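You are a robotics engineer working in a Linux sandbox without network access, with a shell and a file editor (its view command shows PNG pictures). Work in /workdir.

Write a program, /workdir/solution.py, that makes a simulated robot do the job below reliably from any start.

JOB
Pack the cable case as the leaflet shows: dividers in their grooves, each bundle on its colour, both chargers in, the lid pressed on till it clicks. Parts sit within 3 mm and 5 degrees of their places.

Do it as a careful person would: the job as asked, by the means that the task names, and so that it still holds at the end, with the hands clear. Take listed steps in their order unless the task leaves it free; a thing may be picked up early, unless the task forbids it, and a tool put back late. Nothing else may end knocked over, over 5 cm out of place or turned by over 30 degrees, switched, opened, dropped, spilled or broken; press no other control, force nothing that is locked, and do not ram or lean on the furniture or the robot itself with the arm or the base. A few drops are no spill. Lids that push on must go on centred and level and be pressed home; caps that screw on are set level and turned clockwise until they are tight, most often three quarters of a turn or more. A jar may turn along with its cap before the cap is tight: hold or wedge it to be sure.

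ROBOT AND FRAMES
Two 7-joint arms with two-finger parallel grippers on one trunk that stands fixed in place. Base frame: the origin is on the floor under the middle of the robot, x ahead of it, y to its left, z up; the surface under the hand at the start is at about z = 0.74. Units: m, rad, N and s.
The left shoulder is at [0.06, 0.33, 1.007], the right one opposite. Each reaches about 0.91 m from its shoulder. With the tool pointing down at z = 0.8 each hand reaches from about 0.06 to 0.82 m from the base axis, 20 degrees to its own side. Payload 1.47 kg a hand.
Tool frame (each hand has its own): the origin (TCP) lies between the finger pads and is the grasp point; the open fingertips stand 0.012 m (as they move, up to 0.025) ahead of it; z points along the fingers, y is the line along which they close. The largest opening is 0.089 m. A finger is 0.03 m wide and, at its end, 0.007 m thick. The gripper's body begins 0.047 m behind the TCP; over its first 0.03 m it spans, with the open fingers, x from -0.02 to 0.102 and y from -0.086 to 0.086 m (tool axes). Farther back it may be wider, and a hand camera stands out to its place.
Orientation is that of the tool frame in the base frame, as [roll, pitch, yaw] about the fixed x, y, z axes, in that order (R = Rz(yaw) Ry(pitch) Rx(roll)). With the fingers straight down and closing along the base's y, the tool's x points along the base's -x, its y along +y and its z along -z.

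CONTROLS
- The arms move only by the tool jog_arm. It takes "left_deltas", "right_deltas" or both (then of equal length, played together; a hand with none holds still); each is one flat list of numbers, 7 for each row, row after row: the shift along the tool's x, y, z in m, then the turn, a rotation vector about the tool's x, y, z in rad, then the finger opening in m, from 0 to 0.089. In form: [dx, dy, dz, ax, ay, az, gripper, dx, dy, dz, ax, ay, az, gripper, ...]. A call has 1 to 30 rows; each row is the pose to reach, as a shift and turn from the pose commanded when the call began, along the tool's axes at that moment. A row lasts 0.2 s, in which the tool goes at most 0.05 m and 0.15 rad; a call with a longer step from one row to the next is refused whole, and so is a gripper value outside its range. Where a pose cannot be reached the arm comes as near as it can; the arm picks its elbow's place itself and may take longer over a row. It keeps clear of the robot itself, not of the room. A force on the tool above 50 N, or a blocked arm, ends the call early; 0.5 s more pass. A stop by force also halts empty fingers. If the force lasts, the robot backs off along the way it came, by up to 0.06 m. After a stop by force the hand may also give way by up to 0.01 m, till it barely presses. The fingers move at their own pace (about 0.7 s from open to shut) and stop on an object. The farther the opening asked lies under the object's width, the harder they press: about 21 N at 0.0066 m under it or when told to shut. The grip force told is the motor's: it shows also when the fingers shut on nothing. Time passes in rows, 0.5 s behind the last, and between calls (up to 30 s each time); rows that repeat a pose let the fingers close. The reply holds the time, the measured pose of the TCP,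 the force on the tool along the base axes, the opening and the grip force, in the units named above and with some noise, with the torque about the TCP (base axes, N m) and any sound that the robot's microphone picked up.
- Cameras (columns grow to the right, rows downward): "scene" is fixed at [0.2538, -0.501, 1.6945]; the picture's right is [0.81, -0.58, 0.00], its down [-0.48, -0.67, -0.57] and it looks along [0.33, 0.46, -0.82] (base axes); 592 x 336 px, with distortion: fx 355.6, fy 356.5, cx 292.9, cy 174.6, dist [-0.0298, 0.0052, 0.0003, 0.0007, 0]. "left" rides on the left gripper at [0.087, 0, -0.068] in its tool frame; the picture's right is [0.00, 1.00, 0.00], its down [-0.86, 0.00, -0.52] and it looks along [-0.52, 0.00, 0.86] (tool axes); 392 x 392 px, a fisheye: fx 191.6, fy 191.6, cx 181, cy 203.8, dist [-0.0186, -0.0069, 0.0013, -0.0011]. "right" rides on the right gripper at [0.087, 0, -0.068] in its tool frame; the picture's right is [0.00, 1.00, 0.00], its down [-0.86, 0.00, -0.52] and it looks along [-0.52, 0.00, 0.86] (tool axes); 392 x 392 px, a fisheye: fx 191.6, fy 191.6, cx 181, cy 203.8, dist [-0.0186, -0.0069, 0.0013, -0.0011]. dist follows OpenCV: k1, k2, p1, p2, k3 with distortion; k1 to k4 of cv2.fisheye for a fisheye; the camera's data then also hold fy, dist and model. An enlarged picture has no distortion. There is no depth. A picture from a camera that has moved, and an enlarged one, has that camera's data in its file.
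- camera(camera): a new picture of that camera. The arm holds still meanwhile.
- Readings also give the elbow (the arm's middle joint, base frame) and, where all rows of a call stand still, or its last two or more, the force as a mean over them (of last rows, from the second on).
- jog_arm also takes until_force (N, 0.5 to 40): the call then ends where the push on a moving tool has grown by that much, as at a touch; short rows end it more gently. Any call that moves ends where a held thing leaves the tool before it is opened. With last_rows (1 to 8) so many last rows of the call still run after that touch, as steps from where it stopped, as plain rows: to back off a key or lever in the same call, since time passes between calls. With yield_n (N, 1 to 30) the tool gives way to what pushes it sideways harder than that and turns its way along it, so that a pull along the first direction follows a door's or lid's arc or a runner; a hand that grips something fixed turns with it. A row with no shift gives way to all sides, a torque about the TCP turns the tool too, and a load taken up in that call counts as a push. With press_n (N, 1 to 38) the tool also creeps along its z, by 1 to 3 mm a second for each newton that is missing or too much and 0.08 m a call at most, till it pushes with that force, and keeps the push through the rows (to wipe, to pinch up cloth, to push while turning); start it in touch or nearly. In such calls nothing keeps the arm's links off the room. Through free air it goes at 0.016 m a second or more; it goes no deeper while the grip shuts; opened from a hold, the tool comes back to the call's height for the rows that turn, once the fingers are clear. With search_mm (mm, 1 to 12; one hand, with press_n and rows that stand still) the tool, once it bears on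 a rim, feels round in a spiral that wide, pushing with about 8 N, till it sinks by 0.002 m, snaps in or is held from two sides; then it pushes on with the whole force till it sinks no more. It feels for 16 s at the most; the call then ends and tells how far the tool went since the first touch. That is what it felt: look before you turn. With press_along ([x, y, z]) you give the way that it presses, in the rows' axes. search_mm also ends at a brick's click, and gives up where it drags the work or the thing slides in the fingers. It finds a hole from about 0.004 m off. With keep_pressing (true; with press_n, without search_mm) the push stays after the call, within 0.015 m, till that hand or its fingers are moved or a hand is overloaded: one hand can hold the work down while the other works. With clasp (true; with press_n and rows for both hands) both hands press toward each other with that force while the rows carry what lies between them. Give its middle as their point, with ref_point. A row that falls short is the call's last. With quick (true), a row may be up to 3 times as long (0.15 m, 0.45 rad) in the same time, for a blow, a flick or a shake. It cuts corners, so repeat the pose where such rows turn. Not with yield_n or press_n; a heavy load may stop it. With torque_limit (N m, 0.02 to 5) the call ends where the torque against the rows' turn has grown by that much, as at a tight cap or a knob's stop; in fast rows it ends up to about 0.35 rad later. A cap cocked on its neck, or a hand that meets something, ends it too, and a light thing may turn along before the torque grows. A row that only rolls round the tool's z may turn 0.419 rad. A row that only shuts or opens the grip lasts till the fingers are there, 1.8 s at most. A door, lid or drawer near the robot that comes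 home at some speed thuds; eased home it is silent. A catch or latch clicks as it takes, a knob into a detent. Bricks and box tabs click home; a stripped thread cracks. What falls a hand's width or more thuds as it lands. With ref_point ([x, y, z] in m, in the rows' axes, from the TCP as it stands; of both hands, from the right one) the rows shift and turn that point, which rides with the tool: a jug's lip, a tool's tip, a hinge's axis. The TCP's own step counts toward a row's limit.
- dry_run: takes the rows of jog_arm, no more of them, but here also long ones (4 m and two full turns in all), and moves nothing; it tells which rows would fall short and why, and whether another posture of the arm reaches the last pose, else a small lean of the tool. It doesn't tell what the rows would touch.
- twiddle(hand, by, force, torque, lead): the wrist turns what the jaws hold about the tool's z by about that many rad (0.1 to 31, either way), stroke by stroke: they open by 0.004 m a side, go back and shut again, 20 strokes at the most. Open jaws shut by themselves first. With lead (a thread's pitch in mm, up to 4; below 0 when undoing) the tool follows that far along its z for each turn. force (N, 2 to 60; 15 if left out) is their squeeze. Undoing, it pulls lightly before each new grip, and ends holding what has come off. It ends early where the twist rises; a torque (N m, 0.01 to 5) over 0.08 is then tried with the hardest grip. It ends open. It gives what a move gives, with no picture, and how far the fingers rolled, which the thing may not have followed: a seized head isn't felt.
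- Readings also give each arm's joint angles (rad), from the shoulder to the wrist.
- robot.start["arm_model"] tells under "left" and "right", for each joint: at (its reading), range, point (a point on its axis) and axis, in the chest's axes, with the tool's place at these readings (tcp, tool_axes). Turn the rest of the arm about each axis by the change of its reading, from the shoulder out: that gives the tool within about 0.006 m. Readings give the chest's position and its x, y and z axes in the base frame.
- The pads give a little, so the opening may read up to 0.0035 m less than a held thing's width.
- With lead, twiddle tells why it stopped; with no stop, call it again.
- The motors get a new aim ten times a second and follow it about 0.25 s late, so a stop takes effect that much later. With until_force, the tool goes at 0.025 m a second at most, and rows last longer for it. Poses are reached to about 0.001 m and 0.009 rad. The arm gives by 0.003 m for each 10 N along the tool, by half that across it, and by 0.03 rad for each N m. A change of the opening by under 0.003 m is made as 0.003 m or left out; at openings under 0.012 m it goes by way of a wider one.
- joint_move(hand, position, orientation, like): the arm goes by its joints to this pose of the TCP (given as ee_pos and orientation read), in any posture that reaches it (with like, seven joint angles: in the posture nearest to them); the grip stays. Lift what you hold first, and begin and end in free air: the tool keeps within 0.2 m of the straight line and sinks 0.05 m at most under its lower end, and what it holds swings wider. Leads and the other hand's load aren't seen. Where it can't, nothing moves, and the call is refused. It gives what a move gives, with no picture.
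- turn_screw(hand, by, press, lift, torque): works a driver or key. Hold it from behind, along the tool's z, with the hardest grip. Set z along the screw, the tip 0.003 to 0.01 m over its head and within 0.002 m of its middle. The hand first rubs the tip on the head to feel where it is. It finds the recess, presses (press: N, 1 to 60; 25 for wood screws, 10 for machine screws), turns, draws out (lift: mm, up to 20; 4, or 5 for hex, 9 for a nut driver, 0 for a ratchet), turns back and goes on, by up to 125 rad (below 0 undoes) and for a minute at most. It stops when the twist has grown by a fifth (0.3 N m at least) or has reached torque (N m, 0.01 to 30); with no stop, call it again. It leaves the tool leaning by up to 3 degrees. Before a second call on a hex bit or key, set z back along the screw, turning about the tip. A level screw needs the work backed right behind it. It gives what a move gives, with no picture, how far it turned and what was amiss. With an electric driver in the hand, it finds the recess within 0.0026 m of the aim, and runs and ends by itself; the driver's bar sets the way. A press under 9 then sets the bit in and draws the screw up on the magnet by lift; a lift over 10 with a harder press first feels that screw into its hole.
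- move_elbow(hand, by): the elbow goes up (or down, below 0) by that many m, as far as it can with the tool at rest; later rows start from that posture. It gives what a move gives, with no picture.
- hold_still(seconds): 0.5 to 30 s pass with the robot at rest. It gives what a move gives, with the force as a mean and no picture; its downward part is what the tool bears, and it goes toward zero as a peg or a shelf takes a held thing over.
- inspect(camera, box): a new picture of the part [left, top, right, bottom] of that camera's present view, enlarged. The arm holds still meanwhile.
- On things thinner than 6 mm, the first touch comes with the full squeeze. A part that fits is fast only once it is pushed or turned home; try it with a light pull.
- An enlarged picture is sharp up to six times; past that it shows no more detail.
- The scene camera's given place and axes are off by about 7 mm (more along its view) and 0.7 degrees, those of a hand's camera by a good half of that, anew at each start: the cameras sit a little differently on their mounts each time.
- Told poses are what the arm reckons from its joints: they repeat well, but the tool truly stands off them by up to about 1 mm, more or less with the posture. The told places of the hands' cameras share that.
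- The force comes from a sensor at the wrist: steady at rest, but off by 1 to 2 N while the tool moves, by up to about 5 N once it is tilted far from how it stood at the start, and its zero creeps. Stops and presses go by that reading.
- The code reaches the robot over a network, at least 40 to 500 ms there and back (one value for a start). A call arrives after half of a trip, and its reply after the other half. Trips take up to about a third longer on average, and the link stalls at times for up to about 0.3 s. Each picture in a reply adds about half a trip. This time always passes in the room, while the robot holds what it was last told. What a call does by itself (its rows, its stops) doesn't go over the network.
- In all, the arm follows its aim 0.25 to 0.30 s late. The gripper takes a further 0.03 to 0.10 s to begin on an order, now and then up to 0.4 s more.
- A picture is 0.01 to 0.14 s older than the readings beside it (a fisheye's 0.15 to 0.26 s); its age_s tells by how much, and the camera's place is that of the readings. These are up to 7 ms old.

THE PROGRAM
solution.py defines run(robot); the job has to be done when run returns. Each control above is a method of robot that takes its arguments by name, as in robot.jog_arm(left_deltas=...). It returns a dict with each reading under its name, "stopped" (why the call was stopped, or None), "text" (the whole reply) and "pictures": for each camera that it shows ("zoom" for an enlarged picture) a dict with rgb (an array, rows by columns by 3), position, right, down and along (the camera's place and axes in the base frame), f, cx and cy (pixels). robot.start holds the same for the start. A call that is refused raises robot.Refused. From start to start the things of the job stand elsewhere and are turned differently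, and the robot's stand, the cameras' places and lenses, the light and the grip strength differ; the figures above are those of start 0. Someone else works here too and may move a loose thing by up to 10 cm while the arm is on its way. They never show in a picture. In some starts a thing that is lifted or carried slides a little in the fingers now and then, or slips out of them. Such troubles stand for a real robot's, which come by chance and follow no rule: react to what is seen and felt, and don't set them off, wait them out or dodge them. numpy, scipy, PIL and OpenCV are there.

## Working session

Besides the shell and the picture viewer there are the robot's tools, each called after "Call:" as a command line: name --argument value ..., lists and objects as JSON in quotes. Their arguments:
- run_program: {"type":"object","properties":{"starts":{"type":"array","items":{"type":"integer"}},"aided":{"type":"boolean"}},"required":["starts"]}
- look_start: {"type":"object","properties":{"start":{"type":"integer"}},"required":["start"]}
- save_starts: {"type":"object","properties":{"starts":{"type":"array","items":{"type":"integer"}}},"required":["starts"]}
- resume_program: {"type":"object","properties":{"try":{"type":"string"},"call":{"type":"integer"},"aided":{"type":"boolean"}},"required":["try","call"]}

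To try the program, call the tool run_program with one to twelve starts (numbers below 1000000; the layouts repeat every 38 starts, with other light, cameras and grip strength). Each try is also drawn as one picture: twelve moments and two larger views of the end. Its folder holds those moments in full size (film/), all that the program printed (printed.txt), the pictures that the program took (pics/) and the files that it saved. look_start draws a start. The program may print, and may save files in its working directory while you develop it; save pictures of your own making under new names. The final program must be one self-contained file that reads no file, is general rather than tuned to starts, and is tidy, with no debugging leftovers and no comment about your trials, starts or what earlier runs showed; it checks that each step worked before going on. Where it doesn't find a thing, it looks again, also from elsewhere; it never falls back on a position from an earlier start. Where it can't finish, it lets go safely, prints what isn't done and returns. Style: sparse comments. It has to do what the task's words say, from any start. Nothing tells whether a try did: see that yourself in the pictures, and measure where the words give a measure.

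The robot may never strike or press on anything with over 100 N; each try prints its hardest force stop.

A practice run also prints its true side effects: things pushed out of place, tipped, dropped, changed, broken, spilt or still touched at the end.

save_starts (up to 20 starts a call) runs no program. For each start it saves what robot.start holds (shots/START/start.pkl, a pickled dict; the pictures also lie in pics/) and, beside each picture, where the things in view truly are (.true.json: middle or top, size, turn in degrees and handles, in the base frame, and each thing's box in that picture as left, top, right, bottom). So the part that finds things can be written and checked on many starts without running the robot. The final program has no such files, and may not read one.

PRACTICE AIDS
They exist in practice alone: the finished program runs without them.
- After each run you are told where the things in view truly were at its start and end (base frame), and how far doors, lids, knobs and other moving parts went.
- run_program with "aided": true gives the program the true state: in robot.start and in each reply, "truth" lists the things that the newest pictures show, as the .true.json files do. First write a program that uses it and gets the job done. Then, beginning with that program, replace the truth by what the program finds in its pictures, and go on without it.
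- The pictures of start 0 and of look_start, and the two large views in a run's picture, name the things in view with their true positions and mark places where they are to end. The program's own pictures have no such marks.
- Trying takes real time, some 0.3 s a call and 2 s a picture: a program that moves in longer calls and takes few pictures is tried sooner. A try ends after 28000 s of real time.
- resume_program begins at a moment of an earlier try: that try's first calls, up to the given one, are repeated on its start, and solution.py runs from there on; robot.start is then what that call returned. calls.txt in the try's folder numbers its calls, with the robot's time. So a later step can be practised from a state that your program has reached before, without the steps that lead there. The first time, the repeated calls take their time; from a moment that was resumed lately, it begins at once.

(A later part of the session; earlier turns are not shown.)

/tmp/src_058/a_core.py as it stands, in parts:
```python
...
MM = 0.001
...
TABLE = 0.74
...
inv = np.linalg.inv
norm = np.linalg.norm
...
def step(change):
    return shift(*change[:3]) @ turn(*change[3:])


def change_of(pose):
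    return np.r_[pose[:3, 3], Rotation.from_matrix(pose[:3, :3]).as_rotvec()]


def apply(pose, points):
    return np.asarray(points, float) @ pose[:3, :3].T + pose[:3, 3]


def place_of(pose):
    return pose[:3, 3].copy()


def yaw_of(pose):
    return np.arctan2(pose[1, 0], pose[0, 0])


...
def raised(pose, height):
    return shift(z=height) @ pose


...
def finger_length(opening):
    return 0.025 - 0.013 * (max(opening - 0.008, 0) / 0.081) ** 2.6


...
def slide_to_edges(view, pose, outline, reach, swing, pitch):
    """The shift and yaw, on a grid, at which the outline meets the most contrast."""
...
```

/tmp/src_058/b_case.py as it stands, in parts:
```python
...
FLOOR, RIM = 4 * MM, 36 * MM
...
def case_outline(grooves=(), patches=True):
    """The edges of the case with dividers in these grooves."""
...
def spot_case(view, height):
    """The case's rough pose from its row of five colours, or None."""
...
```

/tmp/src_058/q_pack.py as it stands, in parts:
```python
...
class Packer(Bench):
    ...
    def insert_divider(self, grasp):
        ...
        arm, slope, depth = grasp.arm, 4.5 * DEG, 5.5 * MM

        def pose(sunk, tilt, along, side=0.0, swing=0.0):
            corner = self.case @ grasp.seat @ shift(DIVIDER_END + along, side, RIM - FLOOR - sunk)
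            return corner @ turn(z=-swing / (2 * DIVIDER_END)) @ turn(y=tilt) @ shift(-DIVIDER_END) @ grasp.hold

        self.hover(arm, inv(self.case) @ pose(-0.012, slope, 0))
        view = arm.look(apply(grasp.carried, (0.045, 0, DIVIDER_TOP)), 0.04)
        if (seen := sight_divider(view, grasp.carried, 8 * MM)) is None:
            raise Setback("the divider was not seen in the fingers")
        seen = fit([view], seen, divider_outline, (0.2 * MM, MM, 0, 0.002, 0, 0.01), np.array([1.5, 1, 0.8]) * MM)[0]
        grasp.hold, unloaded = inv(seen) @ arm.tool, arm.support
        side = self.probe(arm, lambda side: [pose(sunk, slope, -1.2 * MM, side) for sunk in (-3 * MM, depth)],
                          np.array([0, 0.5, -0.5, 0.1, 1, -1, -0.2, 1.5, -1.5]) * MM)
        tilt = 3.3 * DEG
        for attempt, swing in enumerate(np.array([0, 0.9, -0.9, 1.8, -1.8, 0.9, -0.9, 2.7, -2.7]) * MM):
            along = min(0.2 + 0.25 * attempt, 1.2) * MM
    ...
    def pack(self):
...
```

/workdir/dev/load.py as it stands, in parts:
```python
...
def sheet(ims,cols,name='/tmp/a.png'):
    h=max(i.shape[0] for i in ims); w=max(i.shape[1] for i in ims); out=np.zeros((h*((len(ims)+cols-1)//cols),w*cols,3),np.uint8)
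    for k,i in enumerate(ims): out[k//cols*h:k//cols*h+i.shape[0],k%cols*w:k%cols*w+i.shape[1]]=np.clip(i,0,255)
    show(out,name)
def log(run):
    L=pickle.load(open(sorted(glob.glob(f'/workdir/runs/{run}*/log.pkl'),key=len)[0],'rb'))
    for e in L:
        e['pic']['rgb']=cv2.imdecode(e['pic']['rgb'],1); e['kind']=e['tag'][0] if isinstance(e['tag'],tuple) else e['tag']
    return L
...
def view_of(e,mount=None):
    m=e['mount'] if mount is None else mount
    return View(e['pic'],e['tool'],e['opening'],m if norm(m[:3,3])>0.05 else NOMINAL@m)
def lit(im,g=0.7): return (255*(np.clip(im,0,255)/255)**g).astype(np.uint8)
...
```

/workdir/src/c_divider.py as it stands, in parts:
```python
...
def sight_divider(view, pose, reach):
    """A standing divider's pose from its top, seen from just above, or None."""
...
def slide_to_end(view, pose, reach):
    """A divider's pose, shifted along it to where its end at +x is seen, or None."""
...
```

```bash
cd /workdir && python3 - <<'E'
p='src/q_pack.py'; s=open(p).read()
old="if (seen := sight_divider(view, grasp.carried, 8 * MM)) is None:"
assert old in s
s=s.replace(old,"if (seen := slide_to_end(view, grasp.carried, 8 * MM)) is None:")
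open(p,'w').write(s)
E
cat > dev/x15.py <<'E'
_fit = fit; SH = {}
def fit(*a, **k):
    r = _fit(*a, **k); st = [f.name for f in traceback.extract_stack()[:-1] if f.name not in ('refine', 'fit_case', '<genexpr>', 'first', 'persist')]
    key = st[-1] if st[-1] != 'sight' else 'sight/' + st[-3]
    SH.setdefault(key, []).append(round(float(r[2]), 2)); W.trace.write(f'   share {key} {r[2]:.2f}\n'); return r
def MAIN(job, R):
    job.pack()
    for a in job.arms: print(a.side, 'h %.4f' % a.height, 'mount', (change_of(inv(a.told_mount) @ a.mount) * 1000).round(1), end=' ')
    print(); print(' '.join(f'{k}:{min(v)}/{np.median(v):.2f}' for k, v in SH.items()))
E
./build.sh dev/rec.py dev/run.py dev/x15.py; cat src/d_bundle.py src/e_charger.py src/f_lid.py
```

```text
2122 solution.py


# A bundle. Its origin is the middle of its underside; the small plug lies on top at the -x end.
# By colour: the middles of the plug's tip and of the far loop, the middle and width of that loop's
# outline, and the heights of its two sides.

TIPS = np.array([(-52.5, side, 23.4) for side in (-2.9, 0.0, 2.5, 1.9, -2.1)]) * MM
FAR = np.array([(29, side, 15) for side in (-1.1, 0.2, 1.2, 0.4, -0.3)]) * MM
LOOPS = np.array([(-1.4, 24), (1.4, 26), (1.7, 28), (0.5, 26), (-0.4, 25)]) * MM
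STRANDS = np.array([(22.3, 17.1), (22.5, 17.5), (18.0, 21.1), (21.8, 20.6), (23.4, 20.2)]) * MM


def bundle_blobs(chart, colour, ignore, shortest=75 * MM):
    """The bundle-sized patches of a colour, each with its box."""
    chroma = np.ptp(chart.rgb, axis=2) * (colour_mask(chart.rgb, colour) & chart.seen & ~ignore)
    mask = chroma > 0.45 * np.sort(chroma, axis=None)[-round(200e-6 / chart.pitch**2)]
    for blob in chart.blobs(chart.clean(chart.clean(mask, 3 * MM, 1.3 * MM), 16 * MM), 0.012 * shortest):
        blob = binary_fill_holes(blob)
        pose, length, width = chart.box(blob)
        if shortest < length < 135 * MM and 18 * MM < width < 52 * MM:
            yield blob, pose


def find_tip(view, pose, colour, reach_x, reach_y):
    """The plug's metal tip near a pose whose x points into the plug: its middle and its contrast."""
    chart = Chart(view, pose, reach_x + 12 * MM, reach_y + 12 * MM, 0.33 * MM)
    white = np.log(whiteness(chart.rgb) + 25)
    white[~chart.seen] = np.percentile(white, 10)
    inside = chart.average(white, 0, 0, 4.5 * MM, 5.5 * MM)
    around = np.max([chart.average(white, *np.array(box) * MM)
                     for box in ((0, 7.5, 5, 2), (0, -7.5, 5, 2), (-7.5, 0, 2, 6), (7.5, 0, 3, 6))], axis=0)
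    body = chart.average(colour_mask(chart.rgb, colour) & chart.seen, 9 * MM, 0, 6 * MM, 7 * MM)
    score = (inside - around) * np.minimum(2 * body, 1) * chart.within(pose, reach_x, reach_y)
    best = np.unravel_index(score.argmax(), score.shape)
    if score[best] < 0.15:
        return None, 0.0
    near = chart.within(shift(*chart.points[best] - place_of(pose)) @ pose, 6 * MM, 6.5 * MM)
    return chart.middle(near & (white > 0.5 * (inside + around)[best])), score[best]


def trace_bundle(view, colour, centre, ignore):
    """A bundle near a point as one view shows it: its plug's tip and the middles of its two loops."""
    chart = Chart(view, shift(*centre), 0.1, 0.1, 0.7 * MM)
    for blob, box in sorted(bundle_blobs(chart, colour, ignore(chart)), key=lambda pair: distance(pair[1], chart.pose)):
        ends = [box, box @ turn(z=np.pi)]
        tips = [find_tip(view, end @ shift(-0.056, 0, 0.006), colour, 12 * MM, 16 * MM) for end in ends]
        end, (tip, _) = max(zip(ends, tips), key=lambda pair: pair[1][1])
        if tip is not None:
            loops = [chart.middle(blob & chart.within(end @ shift(x), half, 0.03))
                     for x, half in ((-0.02, 0.022), (0.05, 0.048))]
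            return tip, *loops
    return None


def bundle_pose(colour, tip, loop, guess=np.eye(4)):
    """The pose of a bundle with its plug's tip and its far loop at these places, and the roll of the guess."""
    return sighting(tip, loop) @ inv(sighting(*apply(guess, [TIPS[colour], FAR[colour]]))) @ guess


def measure_bundle(views, colour, centre, ignore, on_side=False):
    """A bundle's pose from two views of a point near it, or None. Its roll is told in quarter turns."""
    traces = [trace_bundle(view, colour, centre, ignore) for view in views]
    if any(trace is None for trace in traces):
        return None
    (tip, miss), (near, _), (far, _) = (crossing(views, points) for points in zip(*traces))
    if miss > 2.5 * MM or abs(norm(far - tip) - 0.083) > 0.009:
        return None
    axis = level((near + far) / 2, np.arctan2(*(far - near)[1::-1]))
    _, side, rise = apply(inv(axis), tip) - (0, 0, near[2] - far[2])
    if not on_side and rise > -2 * MM and abs(side) < max(rise, 0) + 6 * MM:
        return bundle_pose(colour, tip, far)
    return bundle_pose(colour, tip, far, turn(x=np.pi if -rise > abs(side) else -np.sign(side) * np.pi / 2))


def loop_offset(view, pose, width):
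    """How far to the left of a pose the middle between a loop's outer edges lies."""
    chart = Chart(view, pose, 5 * MM, 22 * MM, 0.25 * MM)
    slope = gaussian_filter1d(np.ptp(chart.rgb, axis=2).mean(0), 3, order=1)
    half = round(width / 2 / chart.pitch)
    return chart.y[0, np.argmax((np.roll(slope, half) - np.roll(slope, -half)) * (np.abs(chart.y[0]) < 7.5 * MM))]


def strand_rise(views, pose):
    """The height over a pose at which two views of a piece of cable agree best."""
    def likeness(rise):
        one, other = (np.log(Chart(view, raised(pose, rise), 0.014, 0.007, 0.4 * MM).rgb.sum(2) + 30) for view in views)
        one, other = (image - cv2.GaussianBlur(image, (0, 0), 6) for image in (one, other))
        return (one * other).sum() / (norm(one) * norm(other))

    return max(np.linspace(-6, 6, 41) * MM, key=likeness)


def bundle_roll(views, pose, colour):
    """How far a bundle near a pose is rolled and raised, from two views across it."""
    left, right = (strand_rise(views, pose @ shift(0.028, FAR[colour, 1] + side, height))
                   for side, height in zip((0.009, -0.009), STRANDS[colour]))
    return np.arctan((left - right) / 0.024), (left + right) / 2


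def bundle_in_lane(views, seat, colour):
    """A bundle's pose in the frame of its seat, from two views across the lane, or None."""
    tips = [find_tip(view, seat @ shift(*TIPS[colour]), colour, 11 * MM, 11 * MM)[0] for view in views]
    if any(tip is None for tip in tips):
        return None
    x, tip_side, _ = apply(inv(seat), np.mean(tips, 0)) - TIPS[colour]
    side, width = LOOPS[colour]
    far_side = np.mean([loop_offset(view, seat @ shift(x + 0.032, side, 0.019), width) for view in views])
    roll, rise = bundle_roll(views, seat @ shift(x, far_side), colour)
    if abs(rise) >= 4 * MM:
        return None
    yaw = (far_side - tip_side - 0.006 * roll) / 0.0845
    return level((x, far_side - 0.032 * yaw + 0.002 * roll, 0.015), yaw) @ turn(x=roll) @ shift(z=-0.015)


# A charger. Its origin is the middle of its body's underside; the prongs point along x.

CHARGER_TOP = 23 * MM
CHARGER = np.vstack([
    corners(-half, half) + (0, 0, 11.5 * MM)
    for half in np.array([(21, 15.5, 9), (18.5, 18, 8.5), (18.5, 15, 11.5)]) * MM
])


def charger_outline(view, pose):
    return silhouette(view, pose, CHARGER, BLUISH, 2.5 * MM)


def charger_blobs(chart, ignore, leeway=0.0):
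    white = cv2.medianBlur(whiteness(chart.rgb), 3) * (chart.seen & ~ignore)
    mask = white > 0.6 * np.sort(white, axis=None)[-round(500e-6 / chart.pitch**2)]
    for blob in chart.blobs(chart.clean(mask, 3 * MM, 12 * MM), 700e-6):
        pose, length, width = chart.box(blob)
        if 30 * MM < length < 62 * MM + 2 * leeway and 24 * MM - leeway < width < 56 * MM + leeway:
            yield pose


def prong_contrast(view, pose):
    chart = Chart(view, pose @ shift(0.031, 0, 0.013), 4 * MM, 14 * MM, 0.25 * MM)
    profile = chart.rgb.mean(0)
    ridge = np.minimum(*(norm(profile - np.roll(profile, side, 0), axis=1) for side in (-10, 10)))
    ridge = np.minimum(ridge, np.roll(ridge, -51))[np.abs(chart.y[0] + 6.35 * MM) < 3.5 * MM]
    return ridge.max() / view.rgb.mean()


def measure_charger(views, centre, ignore):
    """A charger's pose from two views of a point near it, or None."""
    boxes = []
    for view in views:
        chart = Chart(view, shift(*centre), 0.07, 0.07, MM)
        blobs = charger_blobs(chart, ignore(chart))
        boxes.append(min(blobs, key=lambda box: norm(place_of(box) - centre), default=None))
        if boxes[-1] is None:
            return None
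    x, y, z = crossing(views, [place_of(box) for box in boxes])[0]
    guesses = [level((x, y, np.clip(z - centre[2], -0.01, 0.01) + centre[2] - 0.016), yaw_of(boxes[0]) + k * np.pi / 2)
               for k in range(2)]
    spread, reaches = (4 * MM, 4 * MM, 5 * MM, 0.15, 0.15, 0.15), np.array([5, 4, 3, 2, 1.5, 1, 0.8]) * MM
    pose, _, share = max((fit(views, guess, charger_outline, spread, reaches) for guess in guesses), key=lambda r: r[2])
    ends = [pose, pose @ turn(z=np.pi)]
    contrasts = [sum(prong_contrast(view, end) for view in views) for end in ends]
    return ends[np.argmax(contrasts)] if share > 0.55 and max(contrasts) > 2 * min(contrasts) else None


# The lid. Its origin is the middle of its lower edge; its handle runs along x.

LID_HALF, LID_TOP = np.array([158.5, 73.5]) * MM, 11.5 * MM
LID = corners((*-LID_HALF, 0), (*LID_HALF, LID_TOP))
LID_PLATE = np.mgrid[-1:1:22j, -1:1:11j, :1].reshape(3, -1).T * (*LID_HALF, 0)
SLOPES = np.mgrid[-0.24:0.24:17j, -0.45:0.45:31j].reshape(2, -1).T


def lid_outline(view, pose):
    return silhouette(view, pose, LID, BLUISH, 5 * MM)


def lid_ends(view, pose):
    edges = lid_outline(view, pose)
    return edges[np.abs(edges[:, 4]) > 0.7]


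def resting(flat, case):
    """The pose in which the lid comes to rest over a place: on the board, on the case or leaning on it."""
    on_case = (np.abs(apply(inv(case) @ flat, LID_PLATE)[:, :2]) < (0.07, 0.155)).all(1)
    heights = ((RIM - 2 * MM) * on_case - SLOPES @ LID_PLATE[:, :2].T).max(1)
    lengthwise, crosswise = np.arctan(SLOPES[heights.argmin()])
    return raised(flat, case[2, 3] + heights.min() - flat[2, 3]) @ turn(x=crosswise, y=-lengthwise)


def greyness(rgb):
    return whiteness(rgb) / (rgb.max(-1) + 1)


def haze_sinks(chart, ignore):
    """A map whose sum over a patch tells along how many metres of its outline the board turns greyer."""
    blur = 2 * MM / chart.pitch
    slopes = np.array(np.gradient(greyness(cv2.GaussianBlur(chart.rgb, (0, 0), blur)))) / chart.pitch
    usable = chart.seen & ~ignore & binary_erosion(~chart.clean(is_wood(chart.rgb), 8 * MM, 4 * MM), iterations=2)
    down, right = binary_erosion(usable, iterations=2) * np.tanh(slopes / 20) * chart.pitch
    return -cv2.GaussianBlur(np.gradient(down, axis=0) + np.gradient(right, axis=1), (0, 0), blur)


def is_veiled(view, case):
    """Whether the lanes' colours look washed out, as they do under the lid."""
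    eye = apply(inv(case), view.eye)
    points = apply(case, [(x, y, 0.018) for x in np.linspace(-0.045, 0.045, 16) for y in LANES])
    points = points[view.sees(points) & np.tile(np.abs(LANES - eye[1]) < 0.45 * eye[2], 16)]
    return len(points) > 24 and np.median(greyness(view.sample(view.project(points)[None]))) > 0.33


def spot_lid(chart, ignore, case):
    """The lid's pose from the haze that it casts on the board and on the case, or None."""
    def evidence(pose):
        return sinks[chart.covered_by(apply(pose, LID))].sum()

    def best_near(pose, pitches, score):
        for pitch in pitches:
            pose = max((resting(level(place_of(pose) + (x, y, 0), yaw_of(pose) + swing / 0.2), case)
                        for x, y, swing in itertools.product(np.arange(-4, 5) * pitch, repeat=3)), key=score)
        return pose

    sinks, guesses = haze_sinks(chart, ignore), []
    for yaw in np.arange(0, 180, 2) * DEG:
        patch = np.float32(chart.within(chart.pose @ turn(z=yaw), *LID_HALF))
        sums = cv2.filter2D(sinks, -1, patch, borderType=cv2.BORDER_CONSTANT)
        guesses.append((sums.max(), level(chart.points.reshape(-1, 3)[sums.argmax()], yaw_of(chart.pose) + yaw)))
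    pose = best_near(max(guesses, key=lambda guess: guess[0])[1], (6 * MM, 1.5 * MM), evidence)
    if evidence(pose) > 0.2:
        return pose
    if is_veiled(chart.view, case):
        shut = apply(case @ turn(z=np.pi / 2), LID)[:, :2]
        return best_near(case @ turn(z=np.pi / 2), (8 * MM, 2 * MM),
                         lambda pose: evidence(pose) - 2 * norm(apply(pose, LID)[:, :2] - shut, axis=1).mean())
    return None
```

Call:
run_program --starts '[100,102,107,117]' --aided true

```text
start 100: the program ran to its end; ended at 1090 s after 634 calls; force stops 0; side effects: none; picture: runs/060_start100/film.png
truly, at the start (base frame, m): case divider middle [0.56, -0.24, 0.766], turned -90.0 degrees; case divider middle [0.596, -0.24, 0.766], turned -90.0 degrees; case divider middle [0.632, -0.24, 0.766], turned -90.0 degrees; case divider middle [0.668, -0.24, 0.766], turned -90.0 degrees; cable bundle middle [0.745, 0.309, 0.761], turned -168.0 degrees; cable bundle middle [0.755, 0.39, 0.761], turned -2.0 degrees; cable bundle middle [0.583, 0.417, 0.757], turned 82.0 degrees; cable bundle middle [0.562, 0.315, 0.761], turned 1.0 degrees; cable bundle middle [0.766, 0.252, 0.761], turned 0.0 degrees; travel charger middle [0.783, -0.214, 0.759], turned -157.0 degrees; travel charger middle [0.713, -0.217, 0.759], turned 7.0 degrees; case lid middle [0.768, 0.04, 0.762], turned -90.0 degrees; cable case middle [0.595, 0.04, 0.766], turned -90.0 degrees; orange t-shirt middle [0.587, -0.485, 0.767], its own corners (two of the hem, then the upper outer ends) [[0.578, -0.524, 0.746], [0.596, -0.538, 0.745], [0.678, -0.492, 0.746], [0.508, -0.581, 0.745]], the middle of its top edge [0.538, -0.481, 0.745], 25% lying open
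truly, at the end (base frame, m): case divider middle [0.601, 0.098, 0.767], turned -180.0 degrees; case divider middle [0.6, 0.145, 0.767], turned -180.0 degrees; case divider middle [0.601, 0.007, 0.767], turned -180.0 degrees; case divider middle [0.601, 0.053, 0.767], turned -180.0 degrees; cable bundle middle [0.6, 0.167, 0.765], turned -1.0 degrees; cable bundle middle [0.6, 0.121, 0.765], turned 2.0 degrees; cable bundle middle [0.6, 0.076, 0.765], turned 4.0 degrees; cable bundle middle [0.601, 0.029, 0.765], turned 1.0 degrees; cable bundle middle [0.602, -0.016, 0.765], turned -1.0 degrees; travel charger middle [0.571, -0.075, 0.763], turned -89.0 degrees; travel charger middle [0.633, -0.074, 0.763], turned 91.0 degrees; case lid middle [0.601, 0.042, 0.791], turned -90.0 degrees; orange t-shirt middle [0.587, -0.485, 0.767], its own corners (two of the hem, then the upper outer ends) [[0.578, -0.524, 0.746], [0.596, -0.538, 0.745], [0.678, -0.492, 0.746], [0.508, -0.581, 0.745]], the middle of its top edge [0.538, -0.481, 0.745], 25% lying open; laundry basket middle [0.6, -0.492, 0.76], turned -90.0 degrees
lay_bundle: something else came along
  # at 353
left h 0.7472 mount [ 0.1  1.4  2.1  3.6  6.1 -5.5] right h 0.7463 mount [-5.5 -1.2  5.6  2.2  6.5 -2.6] 
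calibrate:0.84/0.84 hover:0.76/0.85 insert_divider:0.37/0.70 find_case:0.95/0.95 measure_charger:0.38/0.75 sight/set_aside:0.37/0.83 sight/take_charger:0.86/0.92 lower_charger:0.81/0.82 sight/take_lid:0.38/0.56 fit_lid:0.62/0.62
probes 1111111111111
12: bun(-1,0,0,4,t0)

start 102: the program ran to its end; ended at 1124 s after 660 calls; force stops 0; side effects: none; picture: runs/060_start102/film.png
truly, at the start (base frame, m): case divider middle [0.51, -0.24, 0.766], turned -90.0 degrees; case divider middle [0.546, -0.24, 0.766], turned -90.0 degrees; case divider middle [0.582, -0.24, 0.766], turned -90.0 degrees; case divider middle [0.618, -0.24, 0.766], turned -90.0 degrees; cable bundle middle [0.604, 0.399, 0.759], turned -121.0 degrees; cable bundle middle [0.686, 0.428, 0.757], turned -94.0 degrees; cable bundle middle [0.514, 0.399, 0.759], turned -90.0 degrees; cable bundle middle [0.561, 0.275, 0.761], turned -5.0 degrees; cable bundle middle [0.716, 0.252, 0.761], turned 0.0 degrees; travel charger middle [0.68, -0.216, 0.759], turned -42.0 degrees; travel charger middle [0.763, -0.251, 0.759], turned -174.0 degrees; case lid middle [0.718, 0.04, 0.762], turned -90.0 degrees; cable case middle [0.545, 0.04, 0.766], turned -90.0 degrees; green work board middle [0.628, 0.04, 0.75], turned -90.0 degrees; orange t-shirt middle [0.537, -0.485, 0.767], its own corners (two of the hem, then the upper outer ends) [[0.528, -0.524, 0.746], [0.546, -0.538, 0.745], [0.628, -0.492, 0.746], [0.458, -0.581, 0.745]], the middle of its top edge [0.488, -0.481, 0.745], 25% lying open
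truly, at the end (base frame, m): case divider middle [0.552, 0.143, 0.767], turned 179.0 degrees; case divider middle [0.55, 0.096, 0.767], turned 179.0 degrees; case divider middle [0.55, 0.051, 0.767], turned 179.0 degrees; case divider middle [0.549, 0.004, 0.767], turned 179.0 degrees; cable bundle middle [0.553, 0.166, 0.765], turned -2.0 degrees; cable bundle middle [0.551, 0.119, 0.765], turned 1.0 degrees; cable bundle middle [0.55, 0.075, 0.765], turned 1.0 degrees; cable bundle middle [0.55, 0.028, 0.765], turned -1.0 degrees; cable bundle middle [0.549, -0.018, 0.765], turned -3.0 degrees; travel charger middle [0.58, -0.078, 0.763], turned 89.0 degrees; travel charger middle [0.517, -0.077, 0.763], turned -91.0 degrees; case lid middle [0.55, 0.039, 0.791], turned -91.0 degrees; orange t-shirt middle [0.537, -0.485, 0.767], its own corners (two of the hem, then the upper outer ends) [[0.528, -0.524, 0.746], [0.546, -0.538, 0.745], [0.628, -0.492, 0.746], [0.458, -0.581, 0.745]], the middle of its top edge [0.488, -0.481, 0.745], 25% lying open; laundry basket middle [0.55, -0.492, 0.76], turned -90.0 degrees; cable case middle [0.55, 0.039, 0.766], turned -91.0 degrees
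calibrate: the views of the case disagree
  # at 47
lay_bundle: something else came along
  # at 400
left h 0.7480 mount [ 0.6  1.6 11.1  1.  -4.4 -4. ] right h 0.7474 mount [8.8 3.8 4.1 5.2 5.7 1.1] 
calibrate:0.53/0.71 hover:0.63/0.81 insert_divider:0.7/0.85 find_case:0.92/0.92 measure_charger:0.33/0.72 sight/set_aside:1.0/1.00 sight/take_charger:0.9/0.95 lower_charger:0.82/0.82 sight/take_lid:0.96/0.97 fit_lid:1.0/1.00
probes 1111111111111
12:

start 107: the program ran to its end; ended at 825 s after 540 calls; force stops 0; side effects: none; picture: runs/060_start107/film.png
truly, at the start (base frame, m): case divider middle [0.51, -0.34, 0.766], turned -90.0 degrees; case divider middle [0.546, -0.34, 0.766], turned -90.0 degrees; case divider middle [0.582, -0.34, 0.766], turned -90.0 degrees; case divider middle [0.618, -0.34, 0.766], turned -90.0 degrees; cable bundle middle [0.716, 0.221, 0.761], turned 3.0 degrees; cable bundle middle [0.668, 0.331, 0.757], turned -128.0 degrees; cable bundle middle [0.546, 0.293, 0.761], turned -31.0 degrees; cable bundle middle [0.542, 0.196, 0.761], turned 6.0 degrees; cable bundle middle [0.716, 0.152, 0.761], turned 0.0 degrees; travel charger middle [0.725, -0.276, 0.759], turned 138.0 degrees; travel charger middle [0.705, -0.367, 0.759], turned 111.0 degrees; case lid middle [0.718, -0.06, 0.762], turned -90.0 degrees; cable case middle [0.544, -0.06, 0.766], turned -90.0 degrees; green work board middle [0.628, -0.06, 0.75], turned -90.0 degrees
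truly, at the end (base frame, m): case divider middle [0.555, 0.04, 0.767], turned -180.0 degrees; case divider middle [0.556, -0.098, 0.767], turned -180.0 degrees; case divider middle [0.556, -0.052, 0.767], turned -180.0 degrees; case divider middle [0.555, -0.006, 0.767], turned -180.0 degrees; cable bundle middle [0.554, 0.063, 0.765], turned -1.0 degrees; cable bundle middle [0.555, 0.017, 0.765], turned 2.0 degrees; cable bundle middle [0.555, -0.029, 0.765], turned 2.0 degrees; cable bundle middle [0.555, -0.074, 0.765], turned 2.0 degrees; cable bundle middle [0.555, -0.12, 0.765], turned -1.0 degrees; travel charger middle [0.526, -0.179, 0.763], turned -90.0 degrees; travel charger middle [0.588, -0.179, 0.763], turned 90.0 degrees; case lid middle [0.555, -0.063, 0.791], turned -90.0 degrees; orange t-shirt middle [0.537, -0.585, 0.767], its own corners (two of the hem, then the upper outer ends) [[0.528, -0.624, 0.746], [0.546, -0.638, 0.745], [0.628, -0.592, 0.746], [0.458, -0.681, 0.745]], the middle of its top edge [0.488, -0.581, 0.745], 25% lying open; cable case middle [0.555, -0.063, 0.766], turned -90.0 degrees; laundry basket middle [0.55, -0.592, 0.76], turned -90.0 degrees
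set_divider: the divider is not down in its grooves
  # at 111
left h 0.7478 mount [  0.1  -2.5  -2.3  -0.4 -10.9  -6.3] right h 0.7478 mount [ 3.3  0.5  2.7 -6.5 -0.5 -6.8] 
calibrate:0.84/0.84 hover:0.75/0.85 insert_divider:0.53/0.69 find_case:0.91/0.91 measure_charger:0.36/0.69 sight/take_charger:1.0/1.00 lower_charger:0.79/0.83 sight/take_lid:0.95/0.97 fit_lid:0.79/0.79
probes 1111111111111
12:

start 117: the program ran to its end; ended at 834 s after 519 calls; force stops 0; side effects: none; picture: runs/060_start117/film.png
truly, at the start (base frame, m): case divider middle [0.51, -0.34, 0.766], turned -90.0 degrees; case divider middle [0.546, -0.34, 0.766], turned -90.0 degrees; case divider middle [0.582, -0.34, 0.766], turned -90.0 degrees; case divider middle [0.618, -0.34, 0.766], turned -90.0 degrees; cable bundle middle [0.716, 0.221, 0.761], turned 3.0 degrees; cable bundle middle [0.705, 0.29, 0.761], turned -2.0 degrees; cable bundle middle [0.601, 0.319, 0.757], turned 73.0 degrees; cable bundle middle [0.523, 0.162, 0.761], turned 151.0 degrees; cable bundle middle [0.684, 0.152, 0.761], turned -4.0 degrees; travel charger middle [0.668, -0.272, 0.759], turned -103.0 degrees; travel charger middle [0.688, -0.403, 0.759], turned -94.0 degrees; case lid middle [0.718, -0.06, 0.762], turned -90.0 degrees; cable case middle [0.544, -0.06, 0.766], turned -90.0 degrees; green work board middle [0.628, -0.06, 0.75], turned -90.0 degrees
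truly, at the end (base frame, m): case divider middle [0.551, 0.045, 0.767], turned 180.0 degrees; case divider middle [0.551, -0.001, 0.767], turned 180.0 degrees; case divider middle [0.551, -0.047, 0.767], turned 180.0 degrees; case divider middle [0.551, -0.093, 0.767], turned 180.0 degrees; cable bundle middle [0.551, 0.068, 0.765], turned -2.0 degrees; cable bundle middle [0.55, 0.022, 0.765], turned 1.0 degrees; cable bundle middle [0.55, -0.024, 0.765], turned 2.0 degrees; cable bundle middle [0.551, -0.069, 0.765], turned 1.0 degrees; cable bundle middle [0.55, -0.115, 0.765], turned -1.0 degrees; travel charger middle [0.519, -0.174, 0.763], turned -90.0 degrees; travel charger middle [0.582, -0.174, 0.763], turned 90.0 degrees; case lid middle [0.551, -0.058, 0.791], turned -90.0 degrees; orange t-shirt middle [0.537, -0.585, 0.767], its own corners (two of the hem, then the upper outer ends) [[0.528, -0.624, 0.746], [0.546, -0.638, 0.745], [0.628, -0.592, 0.746], [0.458, -0.681, 0.745]], the middle of its top edge [0.488, -0.581, 0.745], 25% lying open; cable case middle [0.551, -0.058, 0.766], turned -90.0 degrees; laundry basket middle [0.55, -0.592, 0.76], turned -90.0 degrees
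left h 0.7478 mount [ 0.6 -0.6  3.6  8.2  5.  -1. ] right h 0.7475 mount [-5.8 -3.5 -1.3 -6.4 -2.5  3.8] 
calibrate:0.75/0.79 hover:0.57/0.74 insert_divider:0.57/0.71 measure_charger:0.36/0.73 sight/take_charger:0.99/0.99 lower_charger:0.83/0.84 sight/take_lid:0.97/0.98 fit_lid:0.9/0.90
probes 1111111111111
12:
```

```bash
cd /workdir && t(){ awk -v a=$2 -v b=$3 '/^[0-9]/{n=$1} n>=a&&n<=b' runs/060_start$1/trace.txt | grep -v "^      X" | cut -c1-165; echo; }; t 100 349 353; t 102 396 400; t 107 96 111; grep share runs/060_start102/trace.txt | head -3; grep -n "sight/set_aside" runs/060_start100/trace.txt
```

```text
350 t600.5 ['move', 'play', 'jog'] left [-89.9 274.2  87.6] F[0.5, 0.8, 0.0] el0.34,0.0 op0.0209 g0.0  
351 t604.5 ['take', 'feel', 'jog'] left [-89.8 273.6  47.7] F[0.6, 0.5, -0.1] el0.35,0.1 op0.0209 g0.1  
352 t605.7 ['take', 'grip', 'jog'] left [-89.8 273.5  47.6] F[0.5, 0.5, -0.1] el0.35,0.1 op0.0112 g27.8  
353 t608.1 ['move', 'play', 'jog'] left [-90.  273.6  90.3] F[0.0, 0.8, -1.8] el0.34,0.0 op0.0112 g27.9  
      cable bundle in tool [30.3  0.5 55.5] yaw 2.0 tilt 0

397 t689.3 ['move', 'play', 'jog'] left [-43.2 236.7  87.4] F[0.2, 0.0, -0.4] el0.33,-0.1 op0.0209 g0.1  
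398 t693.4 ['take', 'feel', 'jog'] left [-43.2 236.7  48. ] F[0.2, 0.4, -0.3] el0.34,0.1 op0.0209 g0.0  
399 t694.6 ['take', 'grip', 'jog'] left [-43.2 236.9  48. ] F[0.1, 0.4, -0.3] el0.34,0.1 op0.0112 g27.7  
400 t696.9 ['move', 'play', 'jog'] left [-44.2 236.3  90.6] F[-0.4, 0.0, -2.3] el0.33,-0.1 op0.0112 g27.6  
      cable bundle in tool [28.7  0.2 57.1] yaw -5.0 tilt 0

96 t161.1 ['insert_divider', 'feel', 'jog'] right [-9.  57.8 74.9] F[-0.9, 0.9, 0.5] el-0.21,-0.2 op0.0028 g22.4 stopped in row 4 (right hand): TOUCH 
      case divider in tool [ 2.3 -0.2 38.2] yaw -180.0 tilt 5
97 t161.9 ['set_divider', 'insert_divider', 'jog'] right [-8.3 57.2 74.7] F[0.7, -0.5, 1.8] el-0.21,-0.2 op0.0028 g22.4  
      case divider in tool [ 1.7  0.  39.1] yaw 180.0 tilt 5
98 t163.1 ['insert_divider', 'feel', 'jog'] right [-9.  58.1 74.6] F[0.6, -0.3, 0.8] el-0.21,-0.3 op0.0031 g23.0 stopped in row 3 (right hand): TOUCH 
      case divider in tool [ 2.  -0.1 39.2] yaw 180.0 tilt 6
99 t163.9 ['set_divider', 'insert_divider', 'jog'] right [-9.3 58.2 74.6] F[-1.7, 0.6, 2.4] el-0.21,-0.3 op0.0028 g23.0  
      case divider in tool [ 1.7  0.  39.3] yaw 180.0 tilt 6
100 t165.0 ['insert_divider', 'feel', 'jog'] right [-8.4 57.2 74.5] F[-0.3, 0.8, 0.5] el-0.21,-0.3 op0.0028 g22.7 stopped in row 2 (right hand): TOUCH 
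      case divider in tool [ 1.7  0.2 39.2] yaw 180.0 tilt 5
101 t165.8 ['set_divider', 'insert_divider', 'jog'] right [-8.2 57.3 74.5] F[-0.4, -1.8, 2.7] el-0.21,-0.3 op0.0031 g23.0  
      case divider in tool [ 0.7  0.  39.2] yaw 180.0 tilt 6
102 t167.0 ['insert_divider', 'feel', 'jog'] right [-8.2 58.6 74.6] F[0.7, -0.1, 0.4] el-0.21,-0.3 op0.0031 g23.5 stopped in row 1 (right hand): TOUCH 
      case divider in tool [ 1.2  0.4 39.6] yaw 180.0 tilt 6
103 t167.8 ['set_divider', 'insert_divider', 'jog'] right [-8.3 56.1 74.6] F[0.5, 0.6, 1.5] el-0.21,-0.3 op0.0031 g22.9  
      case divider in tool [ 1.3  0.2 39.6] yaw 180.0 tilt 6
104 t168.6 ['insert_divider', 'feel', 'jog'] right [-8.3 56.3 74.5] F[0.7, -0.4, 2.4] el-0.21,-0.3 op0.0031 g22.6  
      case divider in tool [ 1.3  0.4 39.5] yaw 180.0 tilt 6
105 t169.8 ['insert_divider', 'feel', 'jog'] right [-8.7 56.4 73.7] F[0.2, 0.4, 0.2] el-0.21,-0.3 op0.0031 g22.7 stopped in row 3 (right hand): TOUCH 
      case divider in tool [ 0.7  0.5 39.6] yaw -180.0 tilt 6
106 t171.4 ['insert_divider', 'feel', 'jog'] right [-8.6 56.4 73.6] F[0.7, 0.5, 0.1] el-0.21,-0.3 op0.0031 g23.1 stopped in row 5 (right hand): TOUCH 
      case divider in tool [ 0.7  0.5 39.4] yaw -180.0 tilt 6
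107 t172.5 ['release', 'grip', 'jog'] right [-8.3 56.5 73.5] F[0.0, 0.0, -0.2] el-0.21,-0.3 op0.014 g0.0  
      case divider in tool [ 0.2  0.4 39.2] yaw -180.0 tilt 6
108 t174.3 ['move', 'play', 'jog'] right [-10.6  56.4 119.6] F[0.2, 0.2, 0.0] el-0.23,-0.3 op0.014 g0.0  
109 t175.3 ['move', 'play', 'jog'] right [-9.6 56.5 91.8] F[0.1, 0.2, -0.2] el-0.21,-0.3 op0.0 g20.9  
110 t177.9 ['poke', 'feel', 'jog'] right [-9.1 57.4 77.1] F[0.3, -0.1, -0.1] el-0.21,-0.3 op0.0 g20.8 stopped in row 10 (right hand): TOUCH 
111 t179.5 ['move', 'play', 'jog'] right [ -9.2  56.6 112.8] F[0.2, 0.1, -0.3] el-0.22,-0.3 op0.0 g21.0  

   share calibrate 0.84
   share calibrate 0.53
   share calibrate 0.71
561:   share sight/set_aside 0.99
685:   share sight/set_aside 0.83
686:   share sight/set_aside 0.37
```

```bash
cd /workdir && t(){ awk -v a=$2 -v b=$3 '/^[0-9]/{n=$1} n>=a&&n<=b' runs/060_start$1/trace.txt | grep -v "^      X" | cut -c1-165; echo; }; t 107 84 95; t 107 114 122; cat > /tmp/a.py <<'E'
exec(open('/workdir/dev/load.py').read())
L=log('060_start102'); E=[e for e in L if 'calibrate' in e['stack'] and e['side']=='right']
for e in E: print(e['n'],place_of(e['case'])*1000,np.degrees(yaw_of(e['case'])).round(2),[(t['centre'],t['yaw']) for t in e['truth'] if t['name']=='cable case'])
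sheet([lit(e['pic']['rgb']) for e in E[:6]],3)
E
python3 /tmp/a.py
```

```text
84 t139.0 ['move', 'play', 'jog'] right [  73.9 -290.4   83.8] F[-0.1, -0.2, -0.2] el-0.35,0.0 op0.016 g0.1  
85 t143.1 ['take', 'feel', 'jog'] right [  73.9 -290.4   44.7] F[-0.1, -0.2, -0.3] el-0.36,0.0 op0.016 g0.1  
86 t144.1 ['take', 'grip', 'jog'] right [  74.1 -290.4   43.5] F[0.0, 0.0, -0.1] el-0.36,0.0 op0.0028 g23.1  
87 t146.1 ['move', 'play', 'jog'] right [  74.3 -290.4   89.4] F[-0.1, -0.2, -0.2] el-0.36,0.0 op0.0028 g22.8  
      case divider in tool [ 0.1  0.5 40.6] yaw -90.0 tilt 1
88 t147.2 ['move', 'play', 'jog'] right [  73.9 -290.2   96.4] F[0.1, -0.1, -0.5] el-0.35,0.0 op0.0028 g22.9  
      case divider in tool [-0.1 -0.1 40.5] yaw -90.0 tilt 1
89 t152.2 ['glide', 'play', 'jog'] right [-7.3 57.  96. ] F[0.2, 0.0, -0.2] el-0.21,-0.2 op0.0028 g23.4  
      case divider in tool [ 0.3  0.6 40.5] yaw 179.0 tilt 4
90 t154.0 ['move', 'play', 'jog'] right [-6.9 57.1 95.5] F[-0.3, -0.1, 1.5] el-0.21,-0.2 op0.0028 g23.8  
      case divider in tool [ 0. -0. 40.] yaw 179.0 tilt 4
   share hover 0.84
   share insert_divider 0.53
93 t155.9 ['move', 'play', 'jog'] right [-8.7 57.4 85.4] F[-1.7, -0.4, 2.8] el-0.21,-0.2 op0.0031 g23.0  
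      case divider in tool [ 1.5  0.3 38.1] yaw 180.0 tilt 3
94 t158.8 ['probe', 'feel', 'jog'] right [-8.4 57.1 77. ] F[0.0, 0.5, -0.4] el-0.21,-0.2 op0.0028 g23.1  
      case divider in tool [ 2.3  0.1 38.9] yaw -180.0 tilt 3
   probe 1
95 t159.7 ['set_divider', 'insert_divider', 'jog'] right [-6.8 57.6 76. ] F[-0.8, 0.1, 0.0] el-0.21,-0.2 op0.0031 g23.0  
      case divider in tool [ 2.  -0.4 39. ] yaw 180.0 tilt 4

114 t183.3 ['inspect', 'travel', 'swing'] right [-58.7 -30.2 207.9] F[-0.4, 0.8, 0.0] el-0.31,0.0 op0.0 g20.8  
115 t184.4 ['move', 'play', 'jog'] right [-57.9 -31.3 207.6] F[0.1, 0.1, -0.2] el-0.31,0.0 op0.0 g21.4  
   share find_case 0.91
117 t187.0 ['poke', 'travel', 'swing'] right [ -9.   57.3 117. ] F[0.2, 0.0, -0.1] el-0.24,0.0 op0.0 g20.7  
118 t188.1 ['move', 'play', 'jog'] right [-8.4 56.3 91.1] F[0.2, 0.0, 0.0] el-0.24,-0.0 op0.0 g20.9  
119 t190.7 ['poke', 'feel', 'jog'] right [-8.1 56.8 68.6] F[0.1, 0.1, -0.1] el-0.23,-0.0 op0.0 g20.8  
120 t193.5 ['poke', 'feel', 'jog'] right [-8.2 57.3 62.8] F[-0.1, -0.2, 1.2] el-0.23,-0.0 op0.0 g20.0 stopped in row 10 (right hand): TOUCH 
121 t195.1 ['move', 'play', 'jog'] right [-8.5 57.2 97.6] F[0.1, 0.2, -0.3] el-0.24,-0.0 op0.0 g21.1  
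122 t196.1 ['move', 'play', 'jog'] right [ -8.2  57.1 117. ] F[0.3, 0.2, 0.2] el-0.24,0.0 op0.0 g20.8  

29 [543.94  38.87 748.  ] -0.1 [([0.545, 0.04, 0.766], -90.0)]
32 [543.94  38.87 748.  ] -0.1 [([0.545, 0.04, 0.766], -90.0)]
35 [543.94  38.87 748.  ] -0.1 [([0.545, 0.04, 0.766], -90.0)]
38 [543.94  38.87 748.  ] -0.1 [([0.545, 0.04, 0.766], -90.0)]
41 [543.94  38.87 748.  ] -0.1 [([0.545, 0.04, 0.766], -90.0)]
46 [540.  50. 748.] 0.0 [([0.545, 0.04, 0.766], -90.0)]
52 [540.  50. 748.] 0.0 [([0.545, 0.04, 0.766], -90.0)]
55 [540.  50. 748.] 0.0 [([0.545, 0.04, 0.766], -90.0)]
58 [540.  50. 748.] 0.0 [([0.545, 0.04, 0.766], -90.0)]
61 [540.  50. 748.] 0.0 [([0.545, 0.04, 0.766], -90.0)]
64 [540.  50. 748.] 0.0 [([0.545, 0.04, 0.766], -90.0)]
69 [540.  50. 748.] 0.0 [([0.545, 0.04, 0.766], -90.0)]
```

View /tmp/a.png

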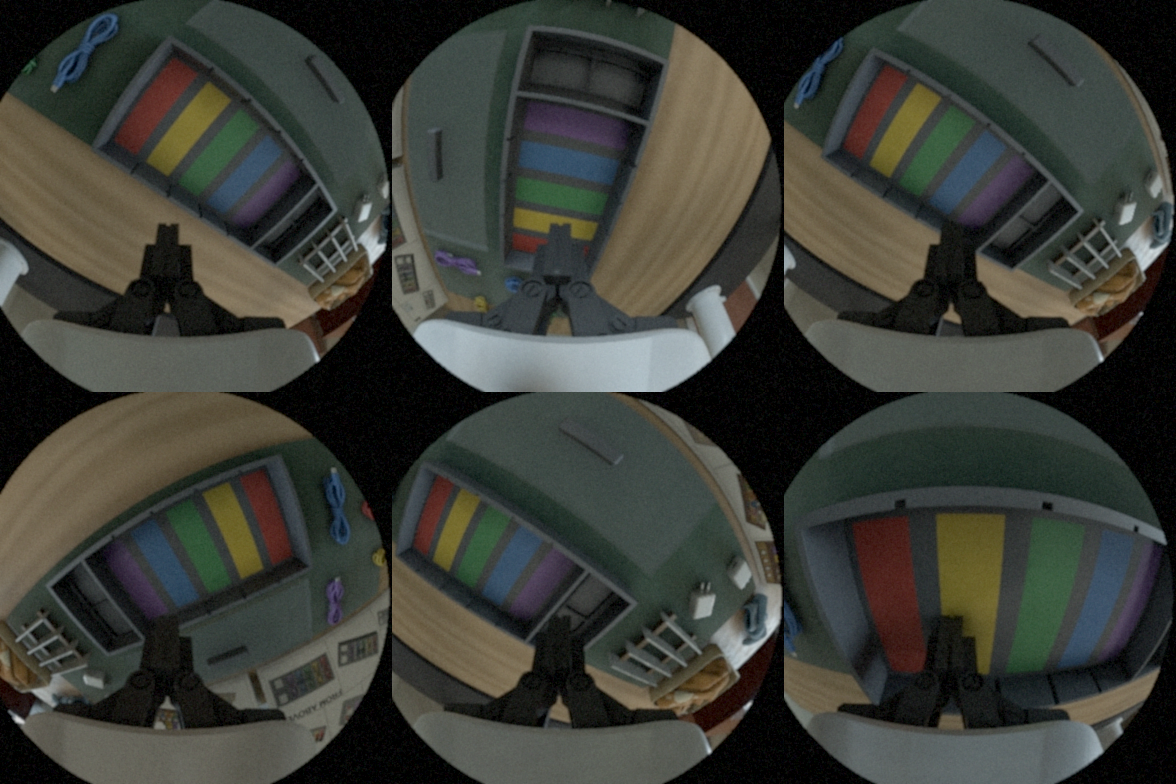

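```bash
cd /workdir && cat > /tmp/a.py <<'E'
exec(open('/workdir/dev/load.py').read())
from multiprocessing import Pool
def one(f):
    out=[]
    try: L=pickle.load(open(f,'rb'))
    except Exception: return out
    for side in ('left','right'):
        E=[e for e in L if isinstance(e,dict) and 'calibrate' in e.get('stack',()) and e['side']==side and 'mount' in e]
        for k in range(0,len(E)-5,6):
            G=E[k:k+6]
            for e in G: e['pic']['rgb']=cv2.imdecode(e['pic']['rgb'],1)
            later=[e for e in L if e['side']==side and 'calibrate' not in e['stack'] and e.get('height')]
            h=apply(G[5]['tool'],(0,0,finger_length(0)-0.6*MM))[2]-FLOOR
            pose=G[5]['case']; pose=raised(pose,h-pose[2,3]); r=[]
            for reaches in ([9,7,5,3,2,1.5,1,1],[14,12,9,9,7,7,5,4,3,2,1.5,1,1]):
                views=[view_of(e) for e in G]; t=time.time()
                p,m,sh=fit(views,pose,case_outline(),(10*MM,10*MM,0.2*MM,0.001,0.001,0.03),np.array(reaches)*MM,(5*MM,)*3+(0.008,)*3)
                r.append((sh,change_of(m)*1000,time.time()-t))
            out.append((f.split('/')[-2],side,k,r))
    return out
fs=[f for f in sorted(glob.glob('/workdir/runs/0[3-6]*/log.pkl'))]
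with Pool(4) as P: R=sum(P.map(one,fs),[])
S=np.array([[r[3][0][0],r[3][1][0],np.abs(r[3][0][1]-r[3][1][1])[:3].max(),r[3][0][2],r[3][1][2]] for r in R]); print(len(S),np.percentile(S,[0,2,10,50,90,100],axis=0))
for r,s in zip(R,S):
    if s[:2].min()<0.72 or s[2]>0.4: print(r[:3],s[:3],r[3][0][1],r[3][1][1])
E
time python3 /tmp/a.py
```

```text
140 [[0.2  0.16 0.   0.09 0.27]
 [0.24 0.24 0.   0.19 0.35]
 [0.75 0.75 0.   0.28 0.51]
 [0.83 0.83 0.   0.39 0.68]
 [0.87 0.87 0.02 0.47 0.82]
 [0.89 0.89 8.63 0.53 0.91]]
('031_start11', 'right', 0) [0.84 0.83 0.6 ] [-0.82  4.51 -1.22 -0.08  4.15 -0.6 ] [-0.74  5.11 -1.08  2.8   3.82  0.12]
('037_start28', 'left', 0) [0.82 0.82 1.1 ] [-4.84  2.88  5.81  2.7   1.43  0.06] [-4.91  3.99  6.09  7.95  1.7  -0.01]
('037_start35', 'right', 0) [0.23 0.24 7.08] [ 0.02 -1.8  -7.26  1.7   2.83 -5.16] [-7.06 -3.25 -8.58 -0.13 -5.52 -2.15]
('037_start35', 'right', 6) [0.24 0.16 7.21] [ 0.3  -1.94 -6.43 -1.91  4.82 -4.1 ] [ -6.91  -5.04 -10.27 -11.01  -9.94  -3.97]
('037_start35', 'right', 12) [0.21 0.22 3.96] [-1.13  1.62 -3.42  8.93  0.15 -8.5 ] [-3.38 -0.92 -7.38  6.75  0.22 -2.25]
('037_start35', 'right', 18) [0.24 0.3  8.63] [ -0.77   0.64  -4.9    5.2    2.85 -10.32] [ -4.74   7.96   3.73  18.92 -25.29 -24.  ]
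('037_start35', 'right', 24) [0.2  0.23 6.34] [-1.37  0.33 -5.26  6.07  3.71 -9.26] [ -7.71   4.91   1.03  20.23  -8.17 -18.85]
('040_start7', 'right', 0) [0.77 0.74 1.76] [ 4.55 -2.17  0.54 -4.61 -3.02 -2.41] [ 4.58 -0.41  1.04  3.61 -3.21 -0.52]
('060_start102', 'right', 0) [0.53 0.72 5.66] [ 3.06  3.89  3.82  7.29  0.21 -1.09] [ 8.71  3.87  4.19  5.49  5.75 -0.19]
('060_start102', 'right', 6) [0.71 0.72 0.02] [8.78 3.84 4.06 5.22 5.72 1.1 ] [8.75 3.83 4.05 5.15 5.78 1.24]
real	0m43.755s
user	1m21.023s
sys	0m2.393s
```

```bash
cd /workdir && head -c 700 runs/037_start35/printed.txt; cat > /tmp/a.py <<'E'
exec(open('/workdir/dev/load.py').read())
from multiprocessing import Pool
SP=(10*MM,10*MM,0.2*MM,0.001,0.001,0.03); MS=(5*MM,)*3+(0.008,)*3
S={'old':[9,7,5,3,2,1.5,1,1],'long':[14,12,9,9,7,7,5,4,3,2,1.5,1,1],'rep':[9,9,9,7,7,7,5,5,3,2,1.5,1,1],'rep2':[12,12,12,9,9,9,7,7,5,5,3,2,1.5,1,1]}
def one(f):
    out=[]; rng=np.random.default_rng(abs(hash(f))%999)
    L=pickle.load(open(f,'rb'))
    for side in ('left','right'):
        G=[e for e in L if isinstance(e,dict) and 'calibrate' in e.get('stack',()) and e['side']==side and 'mount' in e][-6:]
        later=[e for e in L if e['side']==side and 'calibrate' not in e['stack'] and e.get('height')]
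        if len(G)<6 or not later: continue
        for e in G: e['pic']['rgb']=cv2.imdecode(e['pic']['rgb'],1)
        true=later[0]['mount']; h=later[0]['height']
        for trial in range(2):
            told=true@step(rng.normal(size=6)*np.r_[[5.5*MM]*3,[0.008]*3])
            v=view_of(G[2],told); p=spot_case(v,TABLE+8*MM)
            if p is None: continue
            pose=slide_to_edges(v,p,case_outline(),14*MM,0.07,2*MM); pose=raised(pose,h-pose[2,3]); r=[]
            for reaches in S.values():
                p,m,sh=fit([view_of(e,told) for e in G],pose,case_outline(),SP,np.array(reaches)*MM,MS)
                d=change_of(inv(true)@told@m); pt=np.array([0,-0.03,0.11]); r.append((sh,norm(d[:3]+np.cross(d[3:],pt))*1000))
            out.append(r)
    return out
fs=[f for f in sorted(glob.glob('/workdir/runs/0[4-6]*/log.pkl'))]
with Pool(4) as P: R=np.array(sum(P.map(one,fs),[]))
print(R.shape)
for k,n in enumerate(S):
    sh,e=R[:,k].T; print(n,'rejected',(sh<0.6).sum(),'accepted but >1mm',((sh>=0.6)&(e>1)).sum(),np.c_[sh,e][(sh>=0.6)&(e>1)].round(2).tolist(),'median',np.median(e).round(2))
b=R[np.arange(len(R)),R[:,[0,3],0].argmax(1)*3]; print('best of old, rep2',(b[:,0]<0.6).sum(),((b[:,0]>=0.6)&(b[:,1]>1)).sum())
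E
time timeout 560 python3 /tmp/a.py
```

```text
calibrate: the case was not found
  # at 41
calibrate: the case was not found
  # at 58
calibrate: the case was not found
  # at 75
calibrate: the case was not found
  # at 92
calibrate: the case was not found
  # at 109
calibrate: the case was not found
  # at 126
calibrate: the case was not found
  # at 143
Not done: finding the case, the dividers, the bundles, the chargers, the lid (the case was not found).
probes 
0: 
(136, 4, 2)
old rejected 13 accepted but >1mm 2 [[0.62, 3.45], [0.74, 1.31]] median 0.03
long rejected 1 accepted but >1mm 0 [] median 0.03
rep rejected 1 accepted but >1mm 0 [] median 0.03
rep2 rejected 1 accepted but >1mm 0 [] median 0.03
best of old, rep2 1 0
real	2m35.071s
user	4m57.059s
sys	0m3.678s
```

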